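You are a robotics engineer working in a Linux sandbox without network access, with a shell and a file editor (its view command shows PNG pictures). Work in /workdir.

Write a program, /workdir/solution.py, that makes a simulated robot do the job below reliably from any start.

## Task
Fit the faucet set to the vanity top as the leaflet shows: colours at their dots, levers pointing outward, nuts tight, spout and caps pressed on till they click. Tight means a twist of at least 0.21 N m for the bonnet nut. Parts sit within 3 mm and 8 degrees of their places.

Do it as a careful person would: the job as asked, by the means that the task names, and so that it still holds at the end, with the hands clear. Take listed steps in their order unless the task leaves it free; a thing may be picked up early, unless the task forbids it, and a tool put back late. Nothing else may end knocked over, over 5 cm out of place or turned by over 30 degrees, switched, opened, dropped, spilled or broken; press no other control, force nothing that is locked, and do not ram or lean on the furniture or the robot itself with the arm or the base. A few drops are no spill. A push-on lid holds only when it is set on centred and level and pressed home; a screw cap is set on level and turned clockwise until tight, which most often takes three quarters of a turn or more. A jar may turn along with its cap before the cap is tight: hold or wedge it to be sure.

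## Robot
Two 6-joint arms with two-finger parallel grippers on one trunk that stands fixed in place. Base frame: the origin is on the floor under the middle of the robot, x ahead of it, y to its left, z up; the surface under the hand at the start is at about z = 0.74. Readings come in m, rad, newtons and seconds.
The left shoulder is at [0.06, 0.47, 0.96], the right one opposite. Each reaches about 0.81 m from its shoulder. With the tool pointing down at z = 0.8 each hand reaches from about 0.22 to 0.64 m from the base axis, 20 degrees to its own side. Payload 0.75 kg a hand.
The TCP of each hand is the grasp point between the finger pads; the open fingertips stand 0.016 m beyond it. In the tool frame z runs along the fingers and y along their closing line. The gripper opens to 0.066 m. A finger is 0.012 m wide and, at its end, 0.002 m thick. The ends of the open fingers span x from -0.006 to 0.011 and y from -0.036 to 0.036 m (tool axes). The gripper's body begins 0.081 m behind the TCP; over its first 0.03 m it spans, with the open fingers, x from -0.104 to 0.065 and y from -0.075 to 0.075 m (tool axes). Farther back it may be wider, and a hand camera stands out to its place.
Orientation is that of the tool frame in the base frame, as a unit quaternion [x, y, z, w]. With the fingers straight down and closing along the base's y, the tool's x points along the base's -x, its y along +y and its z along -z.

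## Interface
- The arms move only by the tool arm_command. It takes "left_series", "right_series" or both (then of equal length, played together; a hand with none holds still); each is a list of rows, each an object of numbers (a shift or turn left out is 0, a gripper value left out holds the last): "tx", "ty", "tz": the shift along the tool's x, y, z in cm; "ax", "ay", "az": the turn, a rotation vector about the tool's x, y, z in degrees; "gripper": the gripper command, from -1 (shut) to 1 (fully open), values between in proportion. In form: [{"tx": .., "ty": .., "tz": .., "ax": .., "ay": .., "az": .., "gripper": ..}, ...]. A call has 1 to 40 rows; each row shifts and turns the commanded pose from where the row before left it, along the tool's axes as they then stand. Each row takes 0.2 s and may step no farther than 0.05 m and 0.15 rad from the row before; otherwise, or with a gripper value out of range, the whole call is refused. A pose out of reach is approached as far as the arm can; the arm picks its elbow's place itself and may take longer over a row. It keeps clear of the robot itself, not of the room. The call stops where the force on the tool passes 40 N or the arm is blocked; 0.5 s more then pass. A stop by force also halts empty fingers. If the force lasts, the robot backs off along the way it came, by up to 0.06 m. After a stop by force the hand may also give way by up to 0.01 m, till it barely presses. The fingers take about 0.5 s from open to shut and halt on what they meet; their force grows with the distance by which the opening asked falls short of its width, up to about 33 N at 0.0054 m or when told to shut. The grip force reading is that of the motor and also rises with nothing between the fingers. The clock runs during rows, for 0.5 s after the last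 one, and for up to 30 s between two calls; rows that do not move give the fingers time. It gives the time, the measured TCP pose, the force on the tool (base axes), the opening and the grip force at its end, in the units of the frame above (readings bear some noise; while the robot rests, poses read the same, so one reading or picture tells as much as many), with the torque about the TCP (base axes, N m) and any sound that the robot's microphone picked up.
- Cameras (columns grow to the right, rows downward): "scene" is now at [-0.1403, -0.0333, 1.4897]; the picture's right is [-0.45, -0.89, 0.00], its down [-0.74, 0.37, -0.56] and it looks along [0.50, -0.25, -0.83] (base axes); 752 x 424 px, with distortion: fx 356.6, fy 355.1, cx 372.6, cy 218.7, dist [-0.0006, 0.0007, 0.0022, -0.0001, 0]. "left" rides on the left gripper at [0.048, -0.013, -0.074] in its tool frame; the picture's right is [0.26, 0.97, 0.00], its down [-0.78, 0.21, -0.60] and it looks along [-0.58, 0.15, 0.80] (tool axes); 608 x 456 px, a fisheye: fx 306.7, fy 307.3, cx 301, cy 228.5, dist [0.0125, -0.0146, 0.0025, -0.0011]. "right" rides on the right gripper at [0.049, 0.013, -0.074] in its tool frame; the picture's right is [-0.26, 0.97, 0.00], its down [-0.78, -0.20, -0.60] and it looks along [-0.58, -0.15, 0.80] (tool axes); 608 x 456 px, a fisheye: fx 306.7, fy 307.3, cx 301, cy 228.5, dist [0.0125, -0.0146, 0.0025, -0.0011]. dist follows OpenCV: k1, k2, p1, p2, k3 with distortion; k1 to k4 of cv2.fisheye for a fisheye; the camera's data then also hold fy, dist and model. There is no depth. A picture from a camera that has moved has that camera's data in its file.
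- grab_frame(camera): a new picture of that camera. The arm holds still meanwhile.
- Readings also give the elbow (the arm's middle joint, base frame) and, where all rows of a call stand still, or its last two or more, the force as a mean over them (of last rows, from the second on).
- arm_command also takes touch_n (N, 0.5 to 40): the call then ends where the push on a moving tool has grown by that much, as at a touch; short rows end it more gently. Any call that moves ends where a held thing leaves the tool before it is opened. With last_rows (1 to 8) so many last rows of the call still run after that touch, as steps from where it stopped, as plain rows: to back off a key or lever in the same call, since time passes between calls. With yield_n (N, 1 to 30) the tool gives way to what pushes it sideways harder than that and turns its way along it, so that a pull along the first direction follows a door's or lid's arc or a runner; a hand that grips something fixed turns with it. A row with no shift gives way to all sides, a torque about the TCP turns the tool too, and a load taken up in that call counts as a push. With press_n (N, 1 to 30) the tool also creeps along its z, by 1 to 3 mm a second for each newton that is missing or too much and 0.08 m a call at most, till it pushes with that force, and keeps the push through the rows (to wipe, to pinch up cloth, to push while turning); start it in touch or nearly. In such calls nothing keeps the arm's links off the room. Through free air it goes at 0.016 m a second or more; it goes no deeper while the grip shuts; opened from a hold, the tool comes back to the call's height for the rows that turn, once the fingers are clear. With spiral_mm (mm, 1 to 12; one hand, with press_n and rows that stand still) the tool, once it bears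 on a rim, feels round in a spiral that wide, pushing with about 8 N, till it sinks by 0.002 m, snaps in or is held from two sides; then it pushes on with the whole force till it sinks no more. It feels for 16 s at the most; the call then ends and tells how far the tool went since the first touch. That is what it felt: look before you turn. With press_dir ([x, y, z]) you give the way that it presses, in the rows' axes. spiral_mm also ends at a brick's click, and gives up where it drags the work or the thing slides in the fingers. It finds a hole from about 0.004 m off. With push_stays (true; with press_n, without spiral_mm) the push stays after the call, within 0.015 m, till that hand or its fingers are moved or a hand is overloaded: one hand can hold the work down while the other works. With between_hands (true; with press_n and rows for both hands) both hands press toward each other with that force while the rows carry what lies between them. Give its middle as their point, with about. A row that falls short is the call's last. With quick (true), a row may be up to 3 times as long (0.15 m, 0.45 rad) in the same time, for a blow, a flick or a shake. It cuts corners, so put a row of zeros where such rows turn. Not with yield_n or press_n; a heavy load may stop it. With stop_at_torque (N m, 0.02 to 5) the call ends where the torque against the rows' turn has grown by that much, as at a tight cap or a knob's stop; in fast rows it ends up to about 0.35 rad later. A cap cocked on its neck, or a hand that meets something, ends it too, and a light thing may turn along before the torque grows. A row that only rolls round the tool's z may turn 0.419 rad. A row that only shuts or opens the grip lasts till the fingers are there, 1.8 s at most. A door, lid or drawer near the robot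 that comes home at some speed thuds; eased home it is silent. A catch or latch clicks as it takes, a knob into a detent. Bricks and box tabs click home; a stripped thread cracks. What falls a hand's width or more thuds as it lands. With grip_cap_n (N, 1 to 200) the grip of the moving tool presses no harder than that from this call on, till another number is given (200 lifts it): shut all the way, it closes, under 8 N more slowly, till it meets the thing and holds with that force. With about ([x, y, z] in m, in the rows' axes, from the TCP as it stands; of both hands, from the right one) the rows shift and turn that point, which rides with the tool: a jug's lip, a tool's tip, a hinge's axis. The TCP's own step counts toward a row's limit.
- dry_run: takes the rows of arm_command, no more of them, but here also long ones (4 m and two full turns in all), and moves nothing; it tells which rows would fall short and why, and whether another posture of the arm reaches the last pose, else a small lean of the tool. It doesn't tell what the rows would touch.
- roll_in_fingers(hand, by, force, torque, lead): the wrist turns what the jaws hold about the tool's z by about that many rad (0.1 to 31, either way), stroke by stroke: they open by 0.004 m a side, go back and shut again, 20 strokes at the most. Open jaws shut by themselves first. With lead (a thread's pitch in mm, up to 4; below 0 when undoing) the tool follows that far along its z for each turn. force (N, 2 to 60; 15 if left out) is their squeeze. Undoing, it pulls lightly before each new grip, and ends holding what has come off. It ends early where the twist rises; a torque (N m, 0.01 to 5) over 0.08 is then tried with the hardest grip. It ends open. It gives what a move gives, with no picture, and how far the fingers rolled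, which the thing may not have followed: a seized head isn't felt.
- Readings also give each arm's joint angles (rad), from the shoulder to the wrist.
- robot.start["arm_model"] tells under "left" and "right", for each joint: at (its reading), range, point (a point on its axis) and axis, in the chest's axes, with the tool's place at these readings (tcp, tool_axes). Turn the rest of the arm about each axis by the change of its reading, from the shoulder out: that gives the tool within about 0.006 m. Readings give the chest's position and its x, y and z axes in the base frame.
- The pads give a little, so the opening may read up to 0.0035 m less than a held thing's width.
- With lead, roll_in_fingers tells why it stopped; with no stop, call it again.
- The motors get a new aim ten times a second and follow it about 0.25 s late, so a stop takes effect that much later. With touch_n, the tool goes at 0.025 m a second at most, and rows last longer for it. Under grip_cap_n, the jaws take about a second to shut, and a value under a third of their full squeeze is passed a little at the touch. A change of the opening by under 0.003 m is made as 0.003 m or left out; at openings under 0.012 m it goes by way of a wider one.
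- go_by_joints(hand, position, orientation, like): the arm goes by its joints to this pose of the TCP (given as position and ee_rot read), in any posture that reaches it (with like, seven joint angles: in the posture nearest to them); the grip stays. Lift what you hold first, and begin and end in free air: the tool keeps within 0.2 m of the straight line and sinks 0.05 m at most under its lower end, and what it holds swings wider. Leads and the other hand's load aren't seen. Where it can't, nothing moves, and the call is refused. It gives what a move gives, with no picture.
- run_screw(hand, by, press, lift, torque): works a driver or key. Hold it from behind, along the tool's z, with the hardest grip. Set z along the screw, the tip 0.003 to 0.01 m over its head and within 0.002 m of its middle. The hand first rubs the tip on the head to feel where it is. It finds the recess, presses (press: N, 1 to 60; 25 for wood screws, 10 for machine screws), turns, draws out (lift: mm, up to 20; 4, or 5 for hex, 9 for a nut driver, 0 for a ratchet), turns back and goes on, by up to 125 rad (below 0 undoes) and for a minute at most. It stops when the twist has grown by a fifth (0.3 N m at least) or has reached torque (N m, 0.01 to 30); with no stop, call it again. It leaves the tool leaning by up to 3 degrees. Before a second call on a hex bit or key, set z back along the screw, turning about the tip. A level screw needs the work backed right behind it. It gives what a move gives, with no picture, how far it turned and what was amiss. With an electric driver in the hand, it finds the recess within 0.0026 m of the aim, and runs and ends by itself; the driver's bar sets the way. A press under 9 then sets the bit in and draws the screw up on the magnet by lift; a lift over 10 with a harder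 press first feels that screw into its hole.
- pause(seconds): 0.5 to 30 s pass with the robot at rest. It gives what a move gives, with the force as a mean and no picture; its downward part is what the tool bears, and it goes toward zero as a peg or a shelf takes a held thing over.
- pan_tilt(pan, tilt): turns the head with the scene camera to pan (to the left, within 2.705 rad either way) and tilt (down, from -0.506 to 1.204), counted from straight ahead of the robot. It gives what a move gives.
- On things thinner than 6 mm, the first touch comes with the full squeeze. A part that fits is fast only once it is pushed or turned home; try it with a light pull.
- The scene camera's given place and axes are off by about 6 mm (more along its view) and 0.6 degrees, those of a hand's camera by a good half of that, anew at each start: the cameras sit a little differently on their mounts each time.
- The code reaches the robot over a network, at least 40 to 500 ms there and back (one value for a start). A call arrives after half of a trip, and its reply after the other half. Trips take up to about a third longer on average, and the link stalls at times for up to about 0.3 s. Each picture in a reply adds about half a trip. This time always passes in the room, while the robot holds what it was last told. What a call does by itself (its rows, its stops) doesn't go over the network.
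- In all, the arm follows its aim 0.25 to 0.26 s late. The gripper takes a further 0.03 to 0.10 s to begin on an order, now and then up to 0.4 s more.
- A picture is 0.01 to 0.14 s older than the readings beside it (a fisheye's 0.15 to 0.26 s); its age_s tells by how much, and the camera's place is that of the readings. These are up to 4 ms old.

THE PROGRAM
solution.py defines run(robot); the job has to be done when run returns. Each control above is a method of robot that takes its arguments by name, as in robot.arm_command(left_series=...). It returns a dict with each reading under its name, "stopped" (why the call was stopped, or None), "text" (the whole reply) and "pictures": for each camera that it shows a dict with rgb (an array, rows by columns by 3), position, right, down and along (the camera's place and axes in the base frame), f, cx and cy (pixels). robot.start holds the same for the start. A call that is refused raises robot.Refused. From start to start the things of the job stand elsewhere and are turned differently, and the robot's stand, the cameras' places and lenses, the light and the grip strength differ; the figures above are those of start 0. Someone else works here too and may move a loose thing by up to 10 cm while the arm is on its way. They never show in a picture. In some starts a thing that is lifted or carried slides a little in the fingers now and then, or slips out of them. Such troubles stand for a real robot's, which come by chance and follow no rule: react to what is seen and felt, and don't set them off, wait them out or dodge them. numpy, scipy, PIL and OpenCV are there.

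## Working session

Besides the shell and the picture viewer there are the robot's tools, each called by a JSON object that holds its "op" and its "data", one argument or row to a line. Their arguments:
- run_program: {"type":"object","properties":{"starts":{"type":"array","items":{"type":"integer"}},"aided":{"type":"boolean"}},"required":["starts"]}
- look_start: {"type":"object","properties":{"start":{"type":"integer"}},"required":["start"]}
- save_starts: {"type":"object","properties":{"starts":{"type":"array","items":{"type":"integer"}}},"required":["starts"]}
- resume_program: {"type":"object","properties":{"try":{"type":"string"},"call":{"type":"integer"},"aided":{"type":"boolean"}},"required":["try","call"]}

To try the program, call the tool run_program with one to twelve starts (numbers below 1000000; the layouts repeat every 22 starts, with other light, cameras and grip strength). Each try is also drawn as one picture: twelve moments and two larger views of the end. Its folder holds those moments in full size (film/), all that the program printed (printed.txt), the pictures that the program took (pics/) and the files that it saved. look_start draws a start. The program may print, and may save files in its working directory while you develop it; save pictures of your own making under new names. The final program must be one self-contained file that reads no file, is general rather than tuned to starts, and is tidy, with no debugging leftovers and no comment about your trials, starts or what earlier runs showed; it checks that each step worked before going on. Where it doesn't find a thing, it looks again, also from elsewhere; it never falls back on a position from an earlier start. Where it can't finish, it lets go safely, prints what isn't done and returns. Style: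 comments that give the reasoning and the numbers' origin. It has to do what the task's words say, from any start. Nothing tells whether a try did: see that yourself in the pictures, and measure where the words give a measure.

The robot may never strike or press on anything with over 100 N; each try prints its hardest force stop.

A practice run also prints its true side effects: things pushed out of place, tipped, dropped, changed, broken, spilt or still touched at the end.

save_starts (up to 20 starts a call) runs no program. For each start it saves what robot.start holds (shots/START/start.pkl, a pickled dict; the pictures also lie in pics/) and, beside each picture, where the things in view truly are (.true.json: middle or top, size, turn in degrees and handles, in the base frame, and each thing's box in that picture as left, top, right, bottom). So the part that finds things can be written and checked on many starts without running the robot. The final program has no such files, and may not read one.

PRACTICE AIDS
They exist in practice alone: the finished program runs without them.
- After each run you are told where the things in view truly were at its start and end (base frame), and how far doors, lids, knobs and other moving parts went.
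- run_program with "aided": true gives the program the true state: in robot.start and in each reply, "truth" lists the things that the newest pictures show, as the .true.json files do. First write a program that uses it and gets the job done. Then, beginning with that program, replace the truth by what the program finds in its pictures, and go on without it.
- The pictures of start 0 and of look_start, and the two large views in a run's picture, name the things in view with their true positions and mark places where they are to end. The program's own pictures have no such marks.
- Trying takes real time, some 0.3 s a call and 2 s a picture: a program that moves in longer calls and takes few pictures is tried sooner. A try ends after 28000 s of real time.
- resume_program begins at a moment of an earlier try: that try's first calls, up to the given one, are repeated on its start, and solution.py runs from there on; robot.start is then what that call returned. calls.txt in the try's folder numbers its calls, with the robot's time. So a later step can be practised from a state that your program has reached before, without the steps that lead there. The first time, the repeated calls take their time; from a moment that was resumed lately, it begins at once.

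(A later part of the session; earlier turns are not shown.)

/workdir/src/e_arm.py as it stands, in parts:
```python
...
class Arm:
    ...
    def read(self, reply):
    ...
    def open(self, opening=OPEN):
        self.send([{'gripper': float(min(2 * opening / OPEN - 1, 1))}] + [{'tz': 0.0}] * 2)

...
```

```bash
cd /workdir && cat src/g_world.py
```

```text
# ---------------------------------------------------------------- where things are

class Thing:
    def __init__(self, kind, pose, sunk=-1.0):
        self.kind, self.pose, self.sunk, self.fitted = kind, pose, sunk, False

    @property
    def shape(self):
        return Exposed(self.kind.shape, self.sunk)

    def nudge(self, twist):
        self.pose = self.pose.nudged(twist)


class Belief:
    """A Kalman filter over the errors of both arms and the poses of the things. Each sighting
    tells where a thing is and, at the same time, how far the arm is from where it reads."""
    # What no calibration removes: the encoders' ticks, as they show at the camera.
    JITTER = spread(0.25 * MM, 0.3 * MM, 0.07 * DEG, 0.07 * DEG)

    def __init__(self):
        self.spans, self.covariance = {}, np.zeros((0, 0))

    def doubt(self, owner, covariance):
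        """Enters an arm or thing anew, forgetting how well it was known."""
        if owner not in self.spans:
            self.spans[owner] = slice(len(self.covariance), len(self.covariance) + len(covariance))
            self.covariance = np.pad(self.covariance, (0, len(covariance)))
        span = self.spans[owner]
        self.covariance[span] = self.covariance[:, span] = 0
        self.covariance[span, span] = covariance

    def expect(self, view, thing):
        """How the thing's apparent twist depends on the state, and its covariance."""
        arm, tiny = view.arm, 1e-6
        cameras = [Chain(*arm.build, arm.errors + step).pose(view.q) @ arm.mount
                   for step in np.eye(len(arm.errors)) * tiny]
        cameras += [view.pose.nudged(step) for step in np.eye(6) * tiny]
        shifts = np.transpose([thing.pose.twist_to(view.pose @ c.inv @ thing.pose) for c in cameras]) / tiny
        slopes = np.zeros((6, len(self.covariance)))
        slopes[:, self.spans[arm]], slopes[:, self.spans[thing]] = shifts[:, :-6], np.eye(6)
        return slopes, slopes @ self.covariance @ slopes.T + shifts[:, -6:] @ self.JITTER @ shifts[:, -6:].T

    def learn(self, thing, match, slopes, doubt):
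        """Takes in a match that was fitted with that doubt round the thing's pose."""
        gain = self.covariance @ slopes.T @ np.linalg.inv(doubt)
        change = gain @ thing.pose.twist_to(match.pose)
        remains = np.linalg.inv(np.linalg.inv(doubt) + match.information)
        self.covariance -= gain @ (doubt - remains) @ gain.T
        self.covariance = (self.covariance + self.covariance.T) / 2
        for owner, span in self.spans.items():
            owner.nudge(change[span])


def dots_in(view, channel):
    """Where round spots of a primary colour on white lie, if they are at the deck's height."""
    rgb = view.rgb.astype(np.float32)
    strong = rgb[..., channel] > 1.45 * np.delete(rgb, channel, 2).max(2) * (1 if channel == 0 else 0.85) + 5
    count, _, stats, centres = cv2.connectedComponentsWithStats((strong & (view.clear > 0)).astype(np.uint8))
    found = []
    for area, centre in zip(stats[1:, cv2.CC_STAT_AREA], centres[1:]):
        place = view.on_level(centre, DECK)
        rim = disc(8, 16)[0]
        if area > 15 and 0.4 < area / (cv2.contourArea(view.project(place + rim).astype(np.float32)) + 1) < 1.8:
            around = view.sample(rgb, view.project(place + 2 * rim)).min(1)
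            if np.median(around) > 2 * view.sample(rgb, centre).min():
                found.append(place)
    return found


def colours_of(rgb, cloth):
    """Sorts pixels, given relative to the deck's white, by value and by red and blue over green."""
    value, red, blue = rgb.max(-1), rgb[..., 0] / rgb[..., 1], rgb[..., 2] / rgb[..., 1]
    like_cloth = np.hypot(red - cloth[0] / cloth[1], blue - cloth[2] / cloth[1]) < 0.1
    plain = (np.hypot(red - 1, blue - 1.03) < 0.17) & ~like_cloth
    tests = ((CLOTH, like_cloth), (BLACK, (value < 0.2) | plain & (value < 0.42)),
             (GREY, plain & (value > 0.33) & (value < 0.85)), (WHITE, plain & (value > 0.7)),
             (WOOD, (abs(red - 1.2) < 0.12) & (abs(blue - 0.74) < 0.11)), (BRASS, (abs(red - 1.25) < 0.25) & (blue < 0.63)),
             (RED, (red > 1.7) & (value > 0.2)), (BLUE, (blue > 1.55) & (value > 0.25)))
    return sum(test.astype(np.uint8) * np.uint8(colour) for colour, test in tests)


class Mosaic:
    """How far several views agree on a colour, at any height above a patch of ground."""
    STEP = 3 * MM

    def __init__(self, views, low, high):
        xs, ys = np.meshgrid(*(np.arange(a, b, self.STEP) for a, b in zip(low[:2], high)), indexing='ij')
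        self.views, self.ground, self.layers = views, np.dstack([xs, ys, xs * 0 + TABLE]), {}

    def share(self, colour, level):
        if level not in self.layers:
            pixels = [view.project(self.ground + Z * level * self.STEP) for view in self.views]
            shown = np.array([view.shows(p) & (unit(view.pose.p - self.ground)[..., 2] > 0.55)
                              for view, p in zip(self.views, pixels)])
            seen = [view.sample(view.colours, p, cv2.INTER_NEAREST) for view, p in zip(self.views, pixels)]
            self.layers[level] = seen * shown, shown.sum(0)
        seen, count = self.layers[level]
        return np.float32((seen & colour > 0).sum(0) / (count + 0.3))

    def likely(self, kind, postures, free, count):
        """The poses whose colours fit the kind best."""
        scores = []
        for posture in postures:
            score = 1
            for colour, points in kind.looks:
                cells = np.round(posture(points) / self.STEP).astype(int)
                share = self.share(colour, round(cells[:, 2].mean()))
                score = score * np.mean([np.roll(share, -cell[:2], (0, 1)) for cell in cells], 0)
            scores.append(score ** (1 / len(kind.looks)))
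        best, which = np.max(scores, 0), np.argmax(scores, 0)
        peaks = np.argwhere((best == cv2.dilate(best, np.ones((9, 9)))) & (best > 0.2) & free)
        found = []
        for peak in sorted(map(tuple, peaks), key=lambda peak: -best[peak]):
            pose = postures[which[peak]].shifted(self.ground[peak])
            if len(found) < count and all(norm(pose.p - other.p) > 12 * MM for other, _ in found):
                found.append((pose, best[peak]))
        return found


def seek(view, shape, pose, doubt, reach):
    """Fits a shape that may lie as far as the reach beside the line of sight to its pose."""
    sight = pose.p - view.pose.p
    across = unit(np.cross(sight, view.pose.R[:, 0]))
    shifts = grid(reach, max(norm(sight) / view.focal[0], reach / 25), across, np.cross(unit(sight), across))
    return view.fit(shape, view.slide(shape, pose, shifts), doubt, pose)


class Scene:
    """The vanity and the parts, as far as they have been seen."""

    def __init__(self, arms):
        self.arms, self.belief, self.vanity, self.parts = arms, Belief(), None, []
        self.whites, self.cloths = {}, {}

    def find_vanity(self, views):
        """Finds the vanity by its two dots and calibrates both arms on it."""
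        pairs = [(view, red, blue) for view in views for red in dots_in(view, 0) for blue in dots_in(view, 2)]
        pairs.sort(key=lambda pair: abs(norm(pair[1] - pair[2]) - norm(DOTS[0] - DOTS[1])))
        for first, red, blue in pairs[:8]:
            self.red_side = int(red[1] < blue[1])
            R = turn(Z * heading(np.cross(blue - red if self.red_side else red - blue, Z)))
            self.vanity = Thing(Kind('vanity', VANITY, []), Pose((red + blue) / 2 - R @ DOTS.mean(0), R))
            self.reopen(spread(0.03, 1e-6, yaw=0.1))
            if self.sight_vanity(first):
                break
        else:
            raise Trouble('the vanity was not found')
        views = sorted(views, key=lambda view: norm(view.pose.p - first.pose.p))
        missed = [view for view in views[1:] if not self.sight_vanity(view)]
        for view in missed:
            self.sight_vanity(view)
        # The first corrections are too large to be linear, so the filter starts over from there.
        # From now on the vanity stays put: all other poses are relative to it.
        self.reopen(spread(1e-6, 1e-6))
        used = [view.arm for view in views if self.sight_vanity(view)]
        if min(used.count(arm) for arm in self.arms) < 2:
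            raise Trouble('the vanity was seen too seldom')

    def reopen(self, vanity_doubt):
        self.belief.doubt(self.vanity, vanity_doubt)
        for arm in self.arms:
            self.belief.doubt(arm, ARM_DOUBT)

    def exposed(self, thing):
        """The thing's shape, less what the vanity's fittings hide of it."""
        others = [other for other in [self.vanity] + [part for part in self.parts if part.fitted] if other is not thing]
        return Exposed(thing.kind.shape, thing.sunk, [(other.kind.shape, thing.pose.inv @ other.pose) for other in others])

    def sight_vanity(self, view):
        vanity, shape = self.vanity, self.exposed(self.vanity)
        slopes, doubt = self.belief.expect(view, vanity)
        unsure = np.sqrt(doubt[0, 0] + doubt[1, 1])
        match = view.fit(shape, vanity.pose, doubt)
        if match.score < 0.65 and match.seen > 0.2 and unsure > 2 * MM:
            shifts = [dot - vanity.pose(DOTS[side]) for channel, side in ((0, self.red_side), (2, 1 - self.red_side))
                      for dot in dots_in(view, channel)]
            for shift in [np.zeros(3)] + [shift for shift in shifts if norm(shift) < 4 * unsure]:
                rough = view.fit(Group(*DECK_MARKS), vanity.pose.shifted(shift), doubt, vanity.pose,
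                                 (25, 18, 12, 8, 5))
                match = max(match, view.fit(shape, rough.pose, doubt, vanity.pose), key=lambda m: m.score)
        trace('vanity', view, vanity, match)
        if match.score < 0.55 or match.seen < 0.2:
            return False
        self.belief.learn(vanity, match, slopes, doubt)
        return True

    def terrain(self, without=()):
        bodies = [self.vanity.pose(points) for points in (*RIMS, BASIN, filled(LEAFLET, 0.04))]
        bodies += [self.vanity.pose(shape.hull() + place) for shape, place in VANITY.members if isinstance(shape, Lathe)]
        return Terrain(bodies + [STAND] + [part.pose(part.kind.points) for part in self.parts if part not in without])

    def learn_colours(self, views):
        """Each camera has its own cast: takes white from the deck, and the table's colour beside it."""
        def commonest(arm, points):
            pixels = [(view, view.project(self.vanity.pose(points))) for view in views if view.arm is arm]
            samples = np.concatenate([v.sample(v.rgb, p)[v.shows(p)] for v, p in pixels]) + 2.0
            alike = norm(unit(samples)[:, None] - unit(samples)) < 0.025
            return np.median(samples[alike[alike.sum(1).argmax()]], 0)

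        self.whites = {arm: commonest(arm, box((-200, -100, 30), (-180, -50, 50, 180), [0])) for arm in self.arms}
        rim = self.vanity.pose(np.linspace(CORNERS, np.roll(CORNERS, -1, 0), 20, axis=1).reshape(-1, 3))
        for view in views:
            cv2.fillPoly(view.clear, [np.int32(view.project(rim))], 0)
        beside = box(range(-220, 0, 30), (-500, -420, -340, 340, 420, 500), [-85])
        self.cloths = {arm: commonest(arm, beside) / self.whites[arm] for arm in self.arms}

    def prepare(self, view):
        view.colours = colours_of(np.float32((view.rgb + 2.0) / self.whites[view.arm]), self.cloths[view.arm])

    @staticmethod
    def witnesses(views, thing):
        """The views that show the thing, the nearest first."""
        points = thing.pose(thing.kind.points)
        shares = {view: view.shows(view.project(points)).mean() for view in views}
        return sorted((view for view in views if shares[view] > 0.45),
                      key=lambda view: norm(view.pose.p - thing.pose.p) / shares[view])

    def support(self, views, thing):
        """How well the edges in the best views bear out that the thing is about there."""
        doubt = spread(4 * MM, 1 * MM, yaw=1e-5 if thing.kind.round else 4 * DEG)
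        reaches = (12, 8, 5, 3, 2) if thing.kind.holds else None
        scores = [(view.fit(thing.shape, thing.pose, doubt, reaches=reaches) if reaches else
                   seek(view, thing.shape, thing.pose, doubt, 5 * MM)).score for view in self.witnesses(views, thing)[:3]]
        return np.mean(sorted(scores)[-2:]) if scores else 0.0

    def unsettle(self, thing, level=4 * MM, yaw=4 * DEG):
        self.belief.doubt(thing, spread(level, 0.5 * MM, 0.7 * DEG, 1e-5 if thing.kind.round else yaw))

    def sight(self, view, thing, least=0.45):
        """Corrects the thing's pose, and the arm's, by a view; tells whether the view shows it."""
        slopes, doubt = self.belief.expect(view, thing)
        unsure = np.sqrt(doubt[0, 0] + doubt[1, 1])
        if thing.kind.holds:
            match = view.fit(thing.shape, thing.pose, doubt, reaches=(12, 8, 5, 3, 2)[3 * int(unsure < 3 * MM):])
        else:
            match = seek(view, thing.shape, thing.pose, doubt, 2 * unsure)
        twist = thing.pose.twist_to(match.pose)
        trace('sight', view, thing, match)
        if match.score < least or match.seen < 0.5 or twist @ np.linalg.solve(doubt, twist) > 5 ** 2:
            return False
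        self.belief.learn(thing, match, slopes, doubt)
        return True

    def enter(self, views, thing):
        self.unsettle(thing)
        for view in self.witnesses(views, thing)[:3]:
            self.sight(view, thing, 0.4)
        self.parts.append(thing)
        return thing

    def colour_share(self, views, thing):
        colour, points = thing.kind.looks[0]
        shares = [np.mean(view.sample(view.colours, view.project(thing.pose(points)), cv2.INTER_NEAREST) & colour > 0)
                  for view in self.witnesses(views, thing)]
        return np.mean(shares) if shares else 0.0

    def find_parts(self, views):
        for view in views:
            self.prepare(view)
        mosaic = Mosaic(views, self.vanity.pose.p - (0.3, 0.6, 0), self.vanity.pose.p + (0.3, 0.6, 0))
        for kind, count in ((BOARD, 1), (BLOCK, 1), (CAPS[0], 1), (CAPS[1], 1), (NUT, 2), (RING, 3), (BELL, 2),
                            (STOPPER, 1), (SLEEVE, 1)):
            postures = [Pose(R=turn(Z * yaw * DEG)) for yaw in range(0, 1 if kind.round else 360, 5)]
            free = self.terrain().height(mosaic.ground, 8 * MM) < TABLE + MM
            things = [(Thing(kind, pose), score) for pose, score in mosaic.likely(kind, postures, free, count + 5)]
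            rated = sorted(((score, self.support(views, thing), thing) for thing, score in things),
                           key=lambda rating: -rating[0] * rating[1] ** 2)
            trace('hunt', kind, rated)
            for _, support, thing in rated[:count]:
                if support > 0.45:
                    self.enter(views, thing)
                    for content, seat in kind.holds:
                        self.enter(views, Thing(content, thing.pose @ seat, kind.top - seat.p[2] - 0.1 * MM))
```

```bash
cd /workdir && cat src/k_plan.py src/m_job.py
```

```text
# ---------------------------------------------------------------- planning

def cloud_of(arm):
    """Points of the hand and of what it holds."""
    points = hand_points(arm.opening)
    return points if arm.load is None else np.r_[points, arm.held(arm.load.kind.points)]


def ascent(arm, pose, level):
    """Joint angles from the pose up to a level, as plumb as the arm's reach allows."""
    inward, path = unit((arm.shoulder - pose.p) * [1, 1, 0]), [arm.chain.joints(pose)]
    rise = max(level - pose.p[2], 0)
    for step in np.diff(np.linspace(0, rise, int(np.ceil(rise / 0.025)) + 1)):
        pose = pose.shifted(Z * step)
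        for _ in range(30):
            if arm.reach(pose, 0.03) is not None:
                break
            pose = pose.shifted(inward * 4 * MM)
        else:
            return path
        path.append(arm.reach(pose))
    return path


def route(arm, goal, terrain):
    """The lowest way up, across and down to the goal that clears everything."""
    if arm.reach(goal) is None:
        raise Trouble(f'the {arm.side} hand cannot reach')
    cloud = cloud_of(arm)
    for level in np.arange(TABLE + 0.05, TABLE + 0.45, 0.03):
        up, down = ascent(arm, arm.pose, level), ascent(arm, goal, level)
        across = arm.sweep(up[-1], down[-1])
        if all(terrain.headroom(arm.chain.pose(q)(cloud), 20 * MM) > 18 * MM for q in [up[-1]] + across):
            return up[1:] + across + down[-2::-1]
    raise Trouble(f'the {arm.side} hand finds no free way')


def strain(arm, q):
    """What a posture costs: a nearly straight elbow or wrist steers badly."""
    return (3 * max(0, 0.9 - q[2] + arm.chain.crook) ** 2 + 3 * max(0, 0.6 - q[4]) ** 2
            + 0.3 * q[3] ** 2 + 0.06 * q[5] ** 2)


def rate(arm, hand, cloud, terrain, rise):
    """The cost of having the hand there and drawing it straight up; infinite if it can't be."""
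    low, high = (arm.reach(hand.shifted(Z * height), 0.04) for height in (-5 * MM, rise))
    if low is None or high is None:
        return np.inf
    points = hand(cloud)
    if terrain.headroom(points, 2 * MM) < 0:
        return np.inf
    return strain(arm, high) + sum(cost for margin, cost in ((4 * MM, 2), (8 * MM, 0.7), (20 * MM, 0.2))
                                   if terrain.headroom(points, margin) < 0)


class Stop:
    """A pose in which a part rests, and how far it has to rise from there to be clear."""

    def __init__(self, pose, clear=0.0):
        self.pose, self.clear = pose, clear


class Carry:
    """A way to take a part to a stop: the arm, its grip and grasp, and the part's pose at the end."""

    def __init__(self, cost=np.inf, arm=None, grip=None, grasp=None, stop=None, end=None):
        self.cost, self.arm, self.grip, self.grasp, self.stop, self.end = cost, arm, grip, grasp, stop, end


TURNS = [Pose(R=turn(Z * yaw * DEG)) for yaw in range(0, 360, 15)]


def best_turn(arm, kind, grip, grasp, stop, terrain):
    """The cost of the grasp at the stop and, as a round part may be turned at will, the best turn."""
    cloud, turns = hand_points(grip.gape), TURNS if kind.round else TURNS[:1]
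    costs = [rate(arm, stop.pose @ way @ grasp, cloud, terrain, max(stop.clear, 15 * MM) + 22 * MM) for way in turns]
    return min(costs), turns[np.argmin(costs)]


def plan_carry(arm, kind, grip, start, stop, terrain):
    """The best single carry of a part between two stops."""
    best, itself = Carry(), Terrain([kind.points + (0.3, 0, TABLE)])
    yaws = (0, -15, 15, -30, 30, 180, 165, 195, 150, 210) if kind is LEVER else (0,)
    for tilt, yaw in itertools.product(grip.tilts, np.multiply(yaws, DEG)):
        grasp = grip.grasp(tilt, yaw)
        cost = 2 * tilt ** 2 + 0.5 * abs(tilt) + np.sin(yaw) ** 2
        if cost > best.cost or itself.headroom(grasp(BODY_POINTS) + (0.3, 0, TABLE), 4 * MM) < 0:
            continue
        taking, first = best_turn(arm, kind, grip, grasp, start, terrain)
        if cost + taking < best.cost:
            setting, last = best_turn(arm, kind, grip, grasp, stop, terrain)
            if cost + taking + setting < best.cost:
                best = Carry(cost + taking + setting, arm, grip, first @ grasp, stop, stop.pose @ last @ first.inv)
    return best


def plan_onward(arm, stop, terrain):
    """The carry of what the hand holds already, as it holds it."""
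    cost, way = best_turn(arm, arm.load.kind, arm.grip, arm.held.inv, stop, terrain)
    return Carry(cost, arm, arm.grip, arm.held.inv, stop, stop.pose @ way)


def plan_strokes(arm, nut, terrain):
    """The hand's poses, 5 degrees apart, through the longest clockwise stroke round a nut.
    The farther away the nut is, the more the hand has to be tilted."""
    cloud, best, merit = hand_points(GRIPS[NUT].gape), [], 0
    for tilt in np.arange(0, 40, 4) * DEG:
        stroke = []
        for yaw in arm.bearing(nut) + np.arange(100, -101, -5) * DEG:
            hand = Pose(nut) @ GRIPS[NUT].grasp(tilt, yaw) @ Pose(X * 2 * MM)   # the nut nearer the wrist's axis
            stroke = stroke + [hand] if rate(arm, hand, cloud, terrain, 14 * MM) < 1.2 else []
            if len(stroke) / (1 + 8 * tilt) > merit:
                best, merit = stroke, len(stroke) / (1 + 8 * tilt)
    if len(best) < 5:
        raise Trouble('the hand has no room to turn the nut')
    return best


def viewpoint(arm, target, distance, yaw=0.0, tilt=0.0, lean=0.0):
    """A hand pose that has the target in the part of the picture beyond the fingertips; tilted
    further where the arm is too short."""
    bearing = arm.bearing(target)
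    for more in np.arange(0, 80, 3) * DEG:
        R = turn(about_z(bearing)[:, 1] * -more) @ hand_axes(bearing + yaw, tilt, lean)
        pose = Pose(target - R @ (arm.mount.p + distance * unit([-0.25, 0, 1])), R)
        if arm.reach(pose, 0.12) is not None:
            return pose
    return None
# ---------------------------------------------------------------- the job

def in_hand_doubt(held, pad):
    """How a part may sit otherwise than thought: the fingers centre it between them, but it can
    slide along them and swing about their closing line."""
    frame = held.inv @ Pose(pad)
    carry = block_diag(frame.R, frame.R)
    carry[:3, 3:] = np.cross(frame.p, frame.R.T).T
    return carry @ np.diag([1.5 * MM, 0.8 * MM, 1.5 * MM, 1.5 * DEG, 3 * DEG, 1.5 * DEG]) ** 2 @ carry.T


class Job:
    def __init__(self, robot):
        self.robot = robot
        self.right, self.left = self.arms = Arm(robot, 'right'), Arm(robot, 'left')
        self.scene = Scene(self.arms)

    # ---- getting about

    @staticmethod
    def rest_pose(arm):
        return Pose(arm.shoulder + (0.24, 0, 0.12), hand_axes(0))

    def travel(self, arm, goal):
        for other in self.arms:
            if other is not arm and other.load is None and norm(other.pose.p - self.rest_pose(other).p) > 0.05:
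                other.follow(route(other, self.rest_pose(other), self.scene.terrain()))
        arm.follow(route(arm, goal, self.scene.terrain([arm.load])))

    # ---- looking

    def survey(self):
        views = []
        tours = {self.right: [(0.48, -0.15, 0.42, -20, 0, 0), (0.42, -0.25, 0.45, -35, 0, 0),
                              (0.47, -0.33, 0.40, 20, 5, -15), (0.42, -0.4, 0.42, 50, 0, 0)],
                 self.left: [(0.3, 0, 0.36, 20, -15, 10), (0.38, -0.15, 0.42, -20, 0, 0), (0.42, -0.2, 0.45, 25, 0, 0)]}
        self.left.move(self.rest_pose(self.left), 0.17)
        for arm, tour in tours.items():
            snaps = []
            for x, y, distance, *angles in tour:
                goal = viewpoint(arm, np.array([x, y, TABLE]), distance, *np.multiply(angles, DEG))
                arm.follow(arm.sweep(arm.q, arm.reach(goal)))
                snaps.append(arm.snap())
            if arm is self.right:
                arm.follow(arm.sweep(arm.q, arm.reach(self.rest_pose(arm))))
            arm.find_mount(snaps)
            views += [HandView(arm, *snap) for snap in snaps]
        self.scene.find_vanity(views)
        for arm, side in ((self.left, 1), (self.right, -1)):
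            for x, y, yaw in ((-0.17, 0.29, 0), (0.04, 0.3, 25), (0.08, 0.42, -10), (-0.15, 0.43, 10)):
                target = self.scene.vanity.pose((x, side * y, TABLE - DECK))
                self.travel(arm, viewpoint(arm, target, 0.35, side * yaw * DEG, -12 * DEG))
                views.append(arm.look())
                self.scene.sight_vanity(views[-1])
        self.scene.learn_colours(views)
        self.scene.find_parts(views)

    def look_in_hand(self, arm):
        """Measures how the part sits in the fingers."""
        part, view = arm.load, arm.look()
        shape, pad = part.kind.shape, arm.grip.pad
        doubt, best = in_hand_doubt(arm.held, pad), Match(None)
        shifts = grid(6 * MM, 0.6 * MM, view.hand.R[:, 0], view.hand.R[:, 2])
        for pivot in (None, 0, 6, -6, 12, -12, 20, -20):
            pose = view.hand @ arm.held.turned(turn(Y * (pivot or 0) * DEG), pad)
            pose = pose if pivot is None else view.slide(shape, pose, shifts)
            match = view.fit(shape, pose, doubt, reaches=(5, 3, 2, 1.5, 1.2))
            best = match if match.score > best.score + 0.03 else best
        trace('hand', view, part, best)
        if best.score < 0.35:
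            raise Trouble(f'the {part.kind.name} is not seen in the hand')
        arm.held = view.hand.inv @ best.pose
        view.cover(best.pose(part.kind.points))
        self.scene.sight_vanity(view)

    # ---- carrying

    def spots(self, kind, arm, terrain):
        """Free level places on the table and the vanity's rim that suit this arm and the right one."""
        table = box(range(-200, 41, 30), [side * y for side in (1, -1) for y in range(270, 481, 30)], [-85])
        rim = np.r_[box(range(-190, -50, 30), (-150, 150), [0]), box([-199], range(-120, 121, 30), [0])]
        poses = [Pose(point, turn(Z * self.right.bearing(point))) for point in self.scene.vanity.pose(np.r_[table, rim])]
        free = [pose for pose in poses if terrain.height(pose(kind.points), 16 * MM).max() < pose.p[2] + MM
                and terrain.height(pose(1.3 * kind.points)).min() > pose.p[2] - MM]
        free.sort(key=lambda pose: sum((norm(pose.p - a.shoulder) - 0.45) ** 2 for a in (arm, self.right)))
        return [Stop(pose) for pose in free[:12:2]]

    def plan(self, part, goal):
        """The next carry on the best way to the goal, which only the right arm reaches."""
        kind, terrain, grip = part.kind, self.scene.terrain([part]), GRIPS[part.kind]
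        start = Stop(part.pose, {LEVER: 20 * MM, SPOUT: 40 * MM}.get(kind, max(part.sunk, 0)))   # the pegs' heights
        best = plan_carry(self.right, kind, grip, start, goal, terrain)
        arm, total = min(self.arms, key=lambda arm: norm(arm.shoulder - part.pose.p)), best.cost
        # The pin doesn't stand, so it changes hands in the air.
        stops = [] if kind is SPOUT or self.left.load else [MEETING] if kind is PIN else self.spots(kind, arm, terrain)
        for stop in stops:
            if total > 2:
                first = plan_carry(arm, kind, ROD_GRIP if stop is MEETING else grip, start, stop, terrain)
                if first.cost + 1.5 < total:
                    cost = first.cost + 1.5 + plan_carry(self.right, kind, grip, Stop(first.end), goal, terrain).cost
                    best, total = (first, cost) if cost < total else (best, total)
        trace('plan', part, best, total)
        if total == np.inf:
            raise Trouble(f'no way was found to carry the {kind.name}')
        return best

    def pick(self, part, carry):
        arm, grip = carry.arm, carry.grip
        above = Z * (min(part.kind.top - grip.point[2], 30 * MM) + 25 * MM)
        hover = part.pose.shifted(above) @ carry.grasp
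        roomy = self.scene.terrain([part]).headroom(hover(hand_points(OPEN)), 8 * MM) > 8 * MM
        arm.open(OPEN if roomy else grip.gape)
        self.travel(arm, hover)
        before = part.pose.p
        self.scene.unsettle(part)
        if not self.scene.sight(arm.look(), part, 0.35) or norm(part.pose.p - before) > 12 * MM:
            raise Trouble(f'the {part.kind.name} is not where it was')
        arm.open(grip.gape)
        arm.ease(part.pose @ carry.grasp, grip.pad)
        held = arm.pose.inv @ part.pose
        if norm(held(grip.point) - grip.pad) > 4 * MM:
            raise Trouble(f'the fingers did not get down beside the {part.kind.name}')
        arm.shut(grip.force)
        trace('shut', arm, grip)
        if not -4 * MM < arm.opening - grip.width < 3 * MM:
            raise Trouble(f'the {part.kind.name} was missed')
        if self.left.load is part:
            self.release(self.left)
            self.left.move(self.left.pose @ Pose(-Z * 50 * MM))
        arm.load, arm.grip, arm.held = part, grip, held.shifted(-Y * held(grip.point)[1])
        arm.move(arm.pose.shifted(Z * 35 * MM), 0.04)
        part.sunk = -1.0

    def poise(self, carry):
        """Brings the part's foot plumb over its place, just clear of it."""
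        arm, above = carry.arm, carry.end.shifted(Z * (carry.stop.clear + 4 * MM))
        self.travel(arm, above.shifted(Z * 16 * MM) @ arm.held.inv)
        self.look_in_hand(arm)
        arm.ease(above @ arm.held.inv, arm.held.p)

    @staticmethod
    def lower(arm, place, gate, free):
        """Lets the part down in short steps until it bears, which is when the push exceeds the free
        one. It is steered till it is in its gate. Gives its foot's height over its place."""
        for _ in range(40):
            off = place - arm.pose(arm.held.p)
            height = -off[2]
            trace('lower', arm, off)
            if arm.push() > free + 2.2 or height < -4 * MM:
                break
            step = np.clip(0.6 * min(height, abs(height - gate)), 2.5 * MM, 6 * MM)
            arm.inch(-Z * step, 0.7 * off * (height > gate - 4 * MM), arm.held.p)
        return height

    @staticmethod
    def release(arm):
        arm.load.pose, arm.load = arm.pose @ arm.held, None
        arm.relax()
        arm.open(arm.grip.gape)

    def fetch(self, part, goal):
        """Brings the part over its goal in the right hand, setting it down on the way if need be."""
        for _ in range(4):
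            carry = self.plan(part, goal)
            self.pick(part, carry)
            self.poise(carry)
            arm = carry.arm
            if carry.stop is goal:
                return carry
            if carry.stop is MEETING:
                part.pose = arm.pose @ arm.held
            else:
                self.lower(arm, carry.end.p, 5 * MM, arm.push())
                self.release(arm)
                part.pose = Pose([*part.pose.p[:2], carry.end.p[2]], carry.end.R)
                self.withdraw(arm, part)
        raise Trouble(f'the {part.kind.name} could not be brought over')

    @staticmethod
    def withdraw(arm, part):
        arm.follow(ascent(arm, arm.pose, part.pose(part.kind.points)[:, 2].max() + 35 * MM)[1:])

    # ---- fitting

    def grip_nut(self, arm, stroke):
        """Turns the open hand back to the start of the stroke and grips there."""
        now = np.argmin([norm(arm.pose.twist_to(hand)[3:]) for hand in stroke])
        back = [hand.shifted(Z * 12 * MM) for hand in stroke[now::-1]]
        arm.follow(arm.line(arm.pose, back[0], 0.05) + [arm.reach(hand) for hand in back])
        arm.ease(stroke[0], GRIPS[NUT].pad)
        arm.shut(HARDEST)
        if abs(arm.opening - GRIPS[NUT].width) > 4 * MM:
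            raise Trouble('the bonnet nut was missed')

    def tighten(self, nut):
        arm, foot = self.right, nut.pose.p + Z * 2 * MM   # halfway down its thread
        stroke, snug, turned = plan_strokes(arm, foot, self.scene.terrain([nut])), False, 0
        trace('strokes', len(stroke), np.arccos(-stroke[0].axis[2]) / DEG)
        while turned < 6 * 360:   # the thread has some three turns
            self.grip_nut(arm, stroke)
            start, held, twists = arm.pose, arm.pose.inv(foot), []
            # The fingers slip and wander off a tight nut, so the turn goes in short pieces, and
            # in very short ones from a fresh grip once the nut has met resistance.
            pieces = np.arange(1.5, 21, 1.5)[:, None] if snug else np.array_split(
                np.arange(1, len(stroke)) * 5, int(np.ceil(len(stroke) / 5 - 0.2)))
            aims = [arm.aim()]
            for angles in pieces:
                aims = aims[-1:] + [arm.chain.joints(start.turned(turn(-Z * angle * DEG), foot)) + BEARING
                                    for angle in angles]
                stopped = arm.drive(aims, stop_at_torque=1.0 if snug else 0.25)
                twists.append(arm.torque[2])
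                wandered = norm((arm.pose(held) - foot)[:2]) > 3.5 * MM
                trace('turn', arm, foot - arm.pose(held))
                if stopped or wandered or (np.mean(twists[-3:]) > 0.38 if snug else twists[-1] > 0.22):
                    break
            else:
                stopped = wandered = False
            turned += angles[-1]
            arm.relax()
            arm.open(GRIPS[NUT].gape)
            # The wrist's own friction, 0.04 N m, is in the reading.
            if snug and np.convolve(twists, np.ones(3) / 3).max() > TIGHT + 0.1:
                return
            snug = bool(stopped or wandered or twists[-1] > 0.22)
        raise Trouble('the bonnet nut does not get tight')

    @staticmethod
    def wiggle(arm, place, radius, push):
        """Rubs the part round its place with a light push, until it sinks."""
        start, inward = arm.pose(arm.held.p), arm.bearing(place) + np.pi
        for angle in np.arange(6) * np.pi / 3:
            off = place + about_z(inward + angle)[:, 0] * radius - arm.pose(arm.held.p)
            arm.bear(np.clip(push - arm.push(), -2, 2), off, arm.held.p)
            trace('wiggle', arm, place - arm.pose(arm.held.p))
            if arm.pose(arm.held.p)[2] < start[2] - 2 * MM:
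                break

    def set_on(self, carry):
        arm, place, fit = carry.arm, carry.end.p, FITS[carry.arm.load.kind]
        for attempt in range(3):
            if attempt:
                self.poise(carry)   # it may have slid in the fingers
            free = arm.push()
            for radius in (0, 1.2 * MM, 2 * MM, 3 * MM):
                if radius:
                    self.wiggle(arm, place, radius, free + 3)
                if self.lower(arm, place, fit.gate - fit.rest, free) < 2.8 * MM:
                    return
        raise Trouble(f'the {arm.load.kind.name} does not go on')

    @staticmethod
    def press(arm):
        start = arm.pose(arm.grip.pad)
        for _ in range(16):
            trace('press', arm, start - arm.pose(arm.grip.pad))
            if re.search('snap|click', arm.heard):
                return
            if arm.push() < 26:   # push fits take 24 N at the most
                arm.bear(3, 0.7 * (start - arm.pose(arm.grip.pad)), arm.grip.pad)
        raise Trouble(f'the {arm.load.kind.name} did not click')

    def fit(self, kind, place, yaw=0.0):
        arm, fit = self.right, FITS[kind]
        home = self.scene.vanity.pose @ Pose(place + Z * fit.home, turn(Z * yaw))
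        part = min((part for part in self.scene.parts if part.kind is kind and not part.fitted),
                   key=lambda part: norm(part.pose.p - home.p))
        carry = self.fetch(part, Stop(home.shifted(Z * (fit.rest - fit.home)), fit.clear - fit.rest))
        arm.heard = ''
        self.set_on(carry)
        trace('down', self, part, carry.end)
        if kind in (*CAPS, SPOUT):
            self.press(arm)
        self.release(arm)
        part.pose, part.fitted = home, True
        if kind is NUT:
            self.tighten(part)
        self.withdraw(arm, part)
        trace('done', self, part, home)


MEETING = Stop(Pose((0.33, -0.05, 0.95)))
STEPS = [(CARTRIDGES[0], VALVES[0]), (CARTRIDGES[1], VALVES[1]), (NUT, VALVES[0]), (NUT, VALVES[1]),
         (RING, VALVES[1]), (RING, VALVES[0]), (RING, SHANK), (SLEEVE, SHANK), (BELL, VALVES[0]), (BELL, VALVES[1]),
         (LEVER, VALVES[0], np.pi / 2), (LEVER, VALVES[1], -np.pi / 2), (CAPS[0], VALVES[0]), (CAPS[1], VALVES[1]),
         (STOPPER, DRAIN), (PIN, GUIDE), (SPOUT, SHANK, np.pi)]
```

```bash
cd /workdir && cat dev/lib.py dev/tr.py dev/rec.py dev/d7.py dev/d1.py dev/mont.py; ls runs
```

```text
import glob,sys,pickle,os
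sys.path.insert(0,'/workdir/dev')
for _f in sorted(glob.glob('/workdir/src/[a-z]_*.py')): exec(compile(open(_f).read(),_f,'exec'))
np.set_printoptions(precision=2,suppress=True,linewidth=200)
def crop(view,items,size=300,rgb=None,pad=1.25,label='',box=None):
    """items: (shape,pose)"""
    O=[view.outline(s,p)[1] for s,p in items];A=np.concatenate(O)
    A=np.clip(A,0,[608,456]);c=(A.min(0)+A.max(0))/2;h=max((A.max(0)-A.min(0)).max()*pad/2,15)
    if box: c=np.array(box[:2],float);h=box[2]
    k=size/2/h
    M=np.array([[-k,0,size/2+k*c[0]],[0,-k,size/2+k*c[1]]])
    im=cv2.warpAffine((view.rgb if rgb is None else rgb).astype(np.uint8)[:,:,::-1],M,(size,size),flags=cv2.INTER_CUBIC)
    for j,o in enumerate(O):
        for p,s in zip(o,view.shows(o)):
            q=M@[p[0],p[1],1];cv2.circle(im,(int(q[0]*8),int(q[1]*8)),6,[(0,255,0),(255,0,255),(0,255,255)][j%3] if s else (0,0,255),-1,cv2.LINE_AA,3)
    cv2.putText(im,label,(2,12),0,.4,(0,0,0),3);cv2.putText(im,label,(2,12),0,.4,(255,255,255))
    return im
def sheet(ims,cols=5,name='m1'):
    ims=list(ims)
    while len(ims)%cols: ims.append(ims[0]*0)
    cv2.imwrite(f'/workdir/pics/{name}.png',np.vstack([np.hstack(ims[i:i+cols]) for i in range(0,len(ims),cols)]))
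def picpose(p): return Pose(p['position'],Rotation.from_matrix(np.c_[p['right'],p['down'],p['along']]).as_matrix())
from scipy.spatial import cKDTree
def measure(v,pix,nor,reach):
    steps=np.arange(-np.ceil(2*reach),np.ceil(2*reach)+.1,.25)
    a,c=v.contrast(pix[:,None]+steps[:,None]*nor[:,None],nor[:,None])
    lo,mid,hi=a[:,:-8],a[:,4:-4],a[:,8:];pk=(mid>=a[:,3:-5])&(mid>a[:,5:-3]);off=steps[4:-4]+np.clip((hi-lo)/np.maximum(4*mid-2*lo-2*hi,1e-6),-.5,.5)
    st=pk*v.edgeness(c[:,4:-4]);b=np.arange(len(pix)),(st*np.sqrt(mid)*np.exp(-.5*(off/reach)**2)).argmax(1)
    return off[b],st[b]/(1+(2*off[b]/reach)**2)
def multifit(make,par,obs,sig=1.5,reaches=(3,3,2,2,1.5,1.2,1.2),free=None,fixed=(),quiet=False):
    """make(par)->shape ; obs: list of [view,pose]; free: per-view pose spread"""
    names=[k for k in par if k not in fixed];p0=dict(par);par=dict(par);pri=[o[1] for o in obs]
    for reach in reaches:
        base=make(par);pert=[make({**par,k:par[k]+.1}) for k in names];H=np.eye(len(names))/sig**2;g=np.array([p0[k]-par[k] for k in names])/sig**2;keep=[];rs=[]
        for o,pr in zip(obs,pri):
            v,pose=o;pt,pix,nor=v.outline(base,pose,2);s=v.shows(pix)
            if s.sum()<15: continue
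            pt,pix,nor=pt[s],pix[s],nor[s];off,w=measure(v,pix,nor,reach);J=[]
            for sh in pert:
                p2,x2,n2=v.outline(sh,pose,2);d,i=cKDTree(p2).query(pt);c=(n2[i]*nor).sum(1)
                j=((x2[i]-pix)*unit(nor+n2[i]*np.sign(c)[:,None])).sum(1)/.1;lim=1.5*.307/norm(pose(pt)-v.pose.p)
                J.append(j*(np.abs(c)>.9)*(np.abs(j)<lim))
            J=np.array(J).T;rs.append(off[w>.3])
            if free is not None:
                K=np.transpose([((v.project(pose.nudged(st)(pt))-pix)*nor).sum(1) for st in np.eye(6)*1e-5])/1e-5;S=np.diag(free**-2.)
                A=np.linalg.inv(K.T@(K*w[:,None])+S);Bm=K.T@(J*w[:,None]);b=K.T@(w*off)+S@pose.twist_to(pr);H-=Bm.T@A@Bm;g-=Bm.T@A@b;keep.append((o,A,Bm,b))
            H+=J.T@(J*w[:,None]);g+=J.T@(w*off)
        d=np.linalg.solve(H,g)
        for k,x in zip(names,d): par[k]+=x
        for o,A,Bm,b in keep: o[1]=o[1].nudged(A@(b-Bm@d))
    if not quiet: print(len(rs),'views, mad %.2f'%np.median(np.abs(np.concatenate(rs))),' '.join(f'{k}={par[k]:.2f}({s:.2f})' for k,s in zip(names,np.sqrt(np.diag(np.linalg.inv(H))))))
    return par
def trace(*a): pass
def _named():
    G=globals();N={k:v for k,v in G.items() if isinstance(v,type) and k[0].isupper()}
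    N.update({k.name:k for k in [*GRIPS,BLOCK,BOARD]});N["MEETING"]=MEETING;return N
def save_state(job,path):
    ids={id(v):k for k,v in _named().items()};ids[id(job.robot)]='robot'
    class P(pickle.Pickler):
        def persistent_id(s,o): return ids.get(id(o))
    P(open(path,'wb')).dump(job)
def load_state(path,robot=None):
    N={**_named(),'robot':robot}
    class U(pickle.Unpickler):
        def persistent_load(s,k): return N[k]
    return U(open(path,'rb')).load()
import rec,time,traceback
TR={'ims':[],'n':0,'low':[]}
def f1(v): return '('+' '.join('%.1f'%x for x in np.ravel(v))+')'
def f0(v): return '('+' '.join('%.0f'%x for x in np.ravel(v))+')'
def keep(view,items,label):
    os.makedirs('tr',exist_ok=True);TR['n']+=1
    try: cv2.imwrite('tr/%04d_%s.png'%(TR['r'].n,label.split()[0]),crop(view,items,250,label='            '+label,pad=1.6))
    except Exception: pass
RUNS=('lower','turn','wiggle','press')
def trace(w,*a):
    n=TR['r'].n
    if w=='hunt' and not TR.get('go') or w in('sight','vanity') and not TR.get('go') or w=='ease' and a[1][2]<-.001: return
    if w=='lower': TR['low'].append((-a[1]*1000,a[0].push()));return
    if TR['low']:
        L=TR['low'];TR['low']=[]
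        print('\n' if TR.get('last') in RUNS else '',n,'  lower',len(L),'free %.1f'%L[0][1],'max %.1f'%max(norm(o[:2]) for o,p in L),*[f1(o)+'%.0f'%p for o,p in L[-3:]]);TR['last']=None
    if w!=TR.get('last') and TR.get('last') in RUNS: print()
    if w in RUNS or w=='ease':
        if w!=TR.get('last'): print(n,' ',w,end=' ')
        print('%.0f:%.0f'%(norm(a[1][:2])*1000,a[0].torque[2]*100) if w=='turn' else f1(-a[1]*1000)+'%.0f'%a[0].push(),end=' ')
    elif w=='hunt': print(n,'  hunt',a[0].name,*['%.2f/%.2f%s'%(*r[:2],f0(r[2].pose.p*1000)) for r in a[1][:3]])
    elif w=='sight':
        v,t,m=a;print(n,'  sight',t.kind.name,'%.2f/%.2f'%(m.score,m.seen),f1((m.pose.p-t.pose.p)*1000));keep(v,[(t.shape,m.pose)],'see %.2f'%m.score)
    elif w=='vanity':
        v,t,m=a;print(n,'  vanity %.2f/%.2f'%(m.score,m.seen),f1(((m.pose@t.pose.inv)(v.hand.p)-v.hand.p)*1000))
    elif w=='hand':
        v,t,m=a;h=v.arm.held;g=v.hand.inv@(m.pose or v.hand@h);c=v.arm.grip.point
        print(n,'  hand %.2f/%.2f'%(m.score,m.seen),f1(g(c)*1000),'d',f1((g(c)-h(c))*1000),'rot',f1(turn_of(g.R@h.R.T)/DEG),'w%.1f'%(v.opening*1000));keep(v,[(t.kind.shape,v.hand@g)],'hand %.2f'%m.score)
    elif w=='shut': print(n,' ',w,'%.1f of %.1f'%(a[0].opening*1000,a[1].width*1000),a[0].reply[a[0].side+'_grip_force'])
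    elif w=='plan':
        p,c=a[:2];print(n,'PLAN',p.kind.name,f0(p.pose.p*1000),'cost',f1(a[2:]),'t%.0f'%time.process_time(),end=' ')
        print(*((c.arm.side,'tilt %.0f'%(np.arcsin(-c.grasp.R[2,0])/DEG),'q',f1(c.arm.chain.joints(p.pose@c.grasp)),f1(c.arm.chain.joints(c.end@c.grasp)),'to',f0(c.end.p*1000)) if c.arm else ()))
    elif w in HOOK: HOOK[w](*a)
    else: print(n,' ',w,*[f1(x) if isinstance(x,(np.ndarray,float)) else x for x in a])
    TR['last']=w
HOOK={}
def said(arm): return ' / '.join(l for l in arm.reply['text'].split('\n') if not l.startswith(('left_','right_','chest','head','clock','right joints','left joints')))
def begin(robot):
    cv2.setNumThreads(1);TR['r']=rec.Rec(robot);sys.stdout=open('out.txt','w',buffering=1);return TR['r'],int(os.getcwd().split('start')[-1].split('_')[0])
def resume(robot,path):
    job=load_state(path,robot)
    for a in job.arms: a.read(robot.start)
    TR['go']=1
    return job
def truth_near(p,r=.06):
    return '; '.join('%s %s t%s y%s'%(t['name'].split()[-1],f0(np.array(t['centre'])*1000),t['tilt'],t['yaw']) for t in TR['r'].last.get('truth',[]) if 'centre' in t and norm(np.array(t['centre'][:2])-p[:2])<r)
import pickle,gzip,cv2,numpy as np
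class Rec:
    """logs every call (pictures by reference to their order)"""
    def __init__(s,robot):
        s.r=robot;s.start=robot.start;s.Refused=robot.Refused;s.f=open('rec.pkl','wb');s.n=0;s.put('start',{},robot.start)
    def put(s,name,kw,rep):
        rep=dict(rep);rep['pictures']={k:{**p,'rgb':cv2.imencode('.png',p['rgb'],[cv2.IMWRITE_PNG_COMPRESSION,1])[1]} for k,p in rep.get('pictures',{}).items()}
        pickle.dump((name,kw,rep),s.f);s.f.flush()
    def __getattr__(s,name):
        def call(**kw):
            rep=getattr(s.r,name)(**kw);s.n+=1;s.last=rep;s.put(name,kw,rep);return rep
        return call
def load(run):
    out=[]
    with open(f'/workdir/runs/{run}/rec.pkl','rb') as f:
        while True:
            try: out.append(pickle.load(f))
            except (EOFError,pickle.UnpicklingError): return out
def decode(rep):
    return {**rep,'pictures':{k:{**p,'rgb':cv2.imdecode(p['rgb'],1)} for k,p in rep['pictures'].items()}}
class Replay:
    """feeds a recorded run's replies back, in order"""
    class Refused(Exception): pass
    def __init__(s,run): s.L=load(run);s.start=decode(s.L[0][2]);s.n=0
    def __getattr__(s,name):
        def call(**kw):
            s.n+=1;n,k,r=s.L[s.n];assert n==name,(s.n,n,name);return decode(r)
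        return call
exec(open('/workdir/dev/lib.py').read());exec(open('/workdir/dev/tr.py').read())
class R: n=0
TR['r']=R
for f in sys.argv[1:]:
  job=load_state(f);print(f)
  for kind,place,*yaw in STEPS:
    fit=FITS[kind];home=job.scene.vanity.pose@Pose(place+Z*fit.home,turn(Z*(yaw or [0])[0]))
    part=min((p for p in job.scene.parts if p.kind is kind and not p.fitted),key=lambda p:norm(p.pose.p-home.p));g=Stop(home.shifted(Z * (fit.rest - fit.home)), fit.clear - fit.rest)
    try:
      for i in range(3):
        c=job.plan(part,g);part.pose=c.end;part.sunk=-1
        if c.stop is g: break
    except Trouble as e: print(e)
    part.pose=home;part.fitted=True
exec(open('/workdir/dev/lib.py').read())
import rec
def trace(w,*a):
    if w=='hunt' and a[0] in (BLOCK,BOARD):
        for s,u,t in a[1]: print(a[0].name,'%.2f %.2f'%(s,u),t.pose.p*1000,heading(t.pose.R[:,0])/DEG)
    if w=='plan': print(a)
for run in sys.argv[1:]:
    job=Job(rec.Replay(run));job.survey()
    for p in job.scene.parts:
        if p.kind in (BLOCK,PIN,*CARTRIDGES): print(p.kind.name,p.pose.p*1000)
    save_state(job,f'dev/job_{run}.pkl')
#!/usr/bin/env python3
import sys,cv2,numpy as np,argparse,os
ap=argparse.ArgumentParser();ap.add_argument('f',nargs='+');ap.add_argument('-c',type=int,default=2);ap.add_argument('-s',type=float,default=1);ap.add_argument('-r',action='store_true');ap.add_argument('-b');ap.add_argument('-o',default='/workdir/pics/m1.png')
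a=ap.parse_args();ims=[]
for f in a.f:
    im=cv2.imread(f)
    if a.b: x0,y0,x1,y1=map(int,a.b.split(','));im=im[y0:y1,x0:x1]
    if a.r: im=im[::-1,::-1]
    im=cv2.resize(im,None,fx=a.s,fy=a.s,interpolation=cv2.INTER_CUBIC if a.s>1 else cv2.INTER_AREA)
    cv2.putText(im,os.path.basename(f)[:-4],(2,12),0,0.45,(0,255,0),1)
    ims.append(im)
h=max(i.shape[0] for i in ims);w=max(i.shape[1] for i in ims)
ims=[cv2.copyMakeBorder(i,0,h-i.shape[0],0,w-i.shape[1],0) for i in ims]
while len(ims)%a.c: ims.append(ims[0]*0)
cv2.imwrite(a.o,np.vstack([np.hstack(ims[i:i+a.c]) for i in range(0,len(ims),a.c)]))
003_start5
004_start0
005_start0
006_start0
007_start0
007_start22
008_start1
008_start12
008_start18
008_start4
008_start7
008_start8
009_start0
009_start17
010_start0
010_start22
011_start12
011_start18
012_start12
012_start18
013_start12
014_start12
015_start12
016_start12
017_start12
018_start18
019_start12
020_start12
```

View /workdir/start0/pics/000_scene.png

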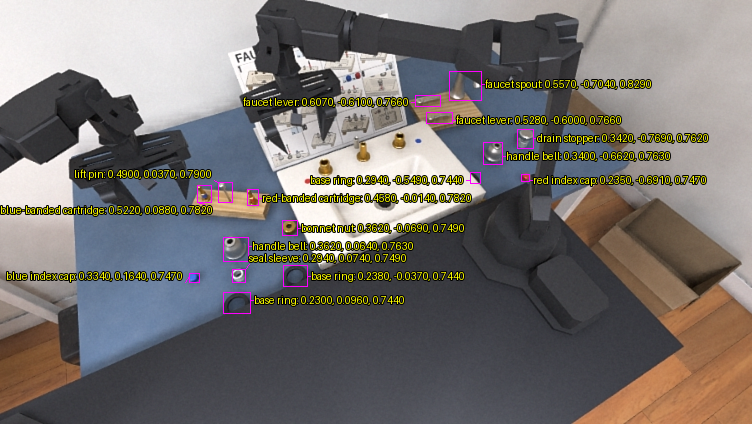

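```bash
cd /workdir && python3 - <<'E'
import re
s=open('src/k_plan.py').read()
s=s.replace("yaws = (0, -15, 15, -30, 30, 180, 165, 195, 150, 210) if kind is LEVER else (0,)","yaws = {LEVER: (0, -15, 15, -30, 30, 180, 165, 195, 150, 210), SPOUT: (180, 0)}.get(kind, (0,))")
open('src/k_plan.py','w').write(s)
E
time python3 dev/d7.py dev/job_011_start18.pkl; ls dev/*.pkl; df -h /workdir | tail -1
```

```text
dev/job_011_start18.pkl
0 PLAN red cartridge (534 -110 746) cost (0.6) t1 right tilt 16 q (0.6 0.9 1.0 0.2 1.0 -0.8) (0.5 0.4 1.7 -0.0 0.8 -0.0) to (479 -249 831)
0 PLAN blue cartridge (506 6 746) cost (1.1) t1 right tilt 24 q (0.9 1.0 0.8 -0.2 0.9 0.5) (0.1 0.2 2.1 -0.1 0.5 0.1) to (479 -452 831)
0 PLAN bonnet nut (424 -108 740) cost (0.5) t1 right tilt -8 q (0.8 0.9 1.1 -0.2 1.2 -0.7) (0.5 0.6 1.3 -0.0 1.4 -0.0) to (479 -249 849)
0 PLAN bonnet nut (366 -621 740) cost (0.2) t1 right tilt 0 q (-0.4 0.4 2.1 -0.0 0.6 0.9) (0.1 0.4 1.7 -0.0 1.1 0.1) to (479 -452 849)
0 PLAN base ring (277 -611 740) cost (0.3) t1 right tilt 0 q (-0.6 0.3 2.4 -0.0 0.4 1.0) (0.1 0.4 1.7 -0.0 1.0 0.1) to (479 -452 825)
0 PLAN base ring (314 -96 740) cost (0.3) t2 right tilt -8 q (1.0 0.7 1.5 -0.1 1.0 -0.5) (0.5 0.7 1.3 -0.0 1.3 -0.0) to (479 -249 825)
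0 PLAN base ring (287 50 740) cost (0.3) t2 right tilt 8 q (1.2 0.9 1.1 -0.0 1.0 -0.2) (0.3 0.4 1.8 -0.0 0.8 0.0) to (479 -350 825)
0 PLAN seal sleeve (262 -32 740) cost (0.2) t2 right tilt 0 q (1.2 0.8 1.4 -0.1 1.0 0.1) (0.3 0.4 1.7 -0.0 1.1 0.0) to (479 -350 829)
0 PLAN handle bell (412 5 740) cost (0.5) t2 right tilt 8 q (1.0 1.0 0.9 -0.1 1.1 0.2) (0.5 0.5 1.6 -0.0 1.0 -0.0) to (479 -249 833)
0 PLAN handle bell (361 -728 740) cost (0.2) t2 right tilt 0 q (-0.7 0.5 1.9 -0.0 0.8 0.4) (0.1 0.4 1.7 -0.0 1.1 0.1) to (479 -452 833)
0 PLAN lever (538 -656 758) cost (0.6) t2 right tilt 0 q (-0.3 0.8 1.3 -0.0 1.1 -1.5) (0.5 0.5 1.4 -0.0 1.2 2.1) to (479 -249 879)
0 PLAN lever (610 -691 758) cost (1.5) t2 right tilt 24 q (-0.5 1.0 1.0 0.4 1.0 -1.3) (-0.1 0.2 1.9 0.4 0.9 -1.5) to (479 -452 879)
0 PLAN red cap (253 -769 740) cost (0.2) t2 right tilt 0 q (-1.0 0.5 2.1 -0.0 0.6 0.1) (0.5 0.5 1.4 -0.0 1.3 -0.0) to (479 -249 897)
0 PLAN blue cap (382 69 740) cost (0.7) t2 right tilt 16 q (1.0 1.1 0.8 -0.0 1.0 -0.0) (0.1 0.1 1.9 -0.1 0.8 0.1) to (479 -452 896)
0 PLAN drain stopper (336 -817 740) cost (0.0) t2 right tilt 0 q (-0.9 0.6 1.7 -0.0 0.9 -0.1) (0.4 0.3 2.2 -0.0 0.7 0.1) to (360 -350 747)
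0 PLAN lift pin (519 -52 746) cost (0.6) t3 right tilt 24 q (0.7 0.8 1.1 -0.0 0.8 -0.0) (0.3 0.2 1.8 -0.0 0.7 0.0) to (518 -350 825)
0 PLAN spout (554 -809 758) cost (0.4) t3 right tilt 16 q (-0.6 0.8 1.0 0.0 1.1 -0.2) (0.3 0.1 1.8 -0.2 0.9 0.4) to (479 -350 832)
dev/ba_007_start0.pkl
dev/ba_007_start22.pkl
dev/job_011_start12.pkl
dev/job_011_start18.pkl
dev/mounts.pkl
dev/poses0.pkl
dev/truth.pkl
/dev/vda        252G  2.1G   80G   3% /
real	0m2.572s
user	0m2.561s
sys	0m0.139s
```

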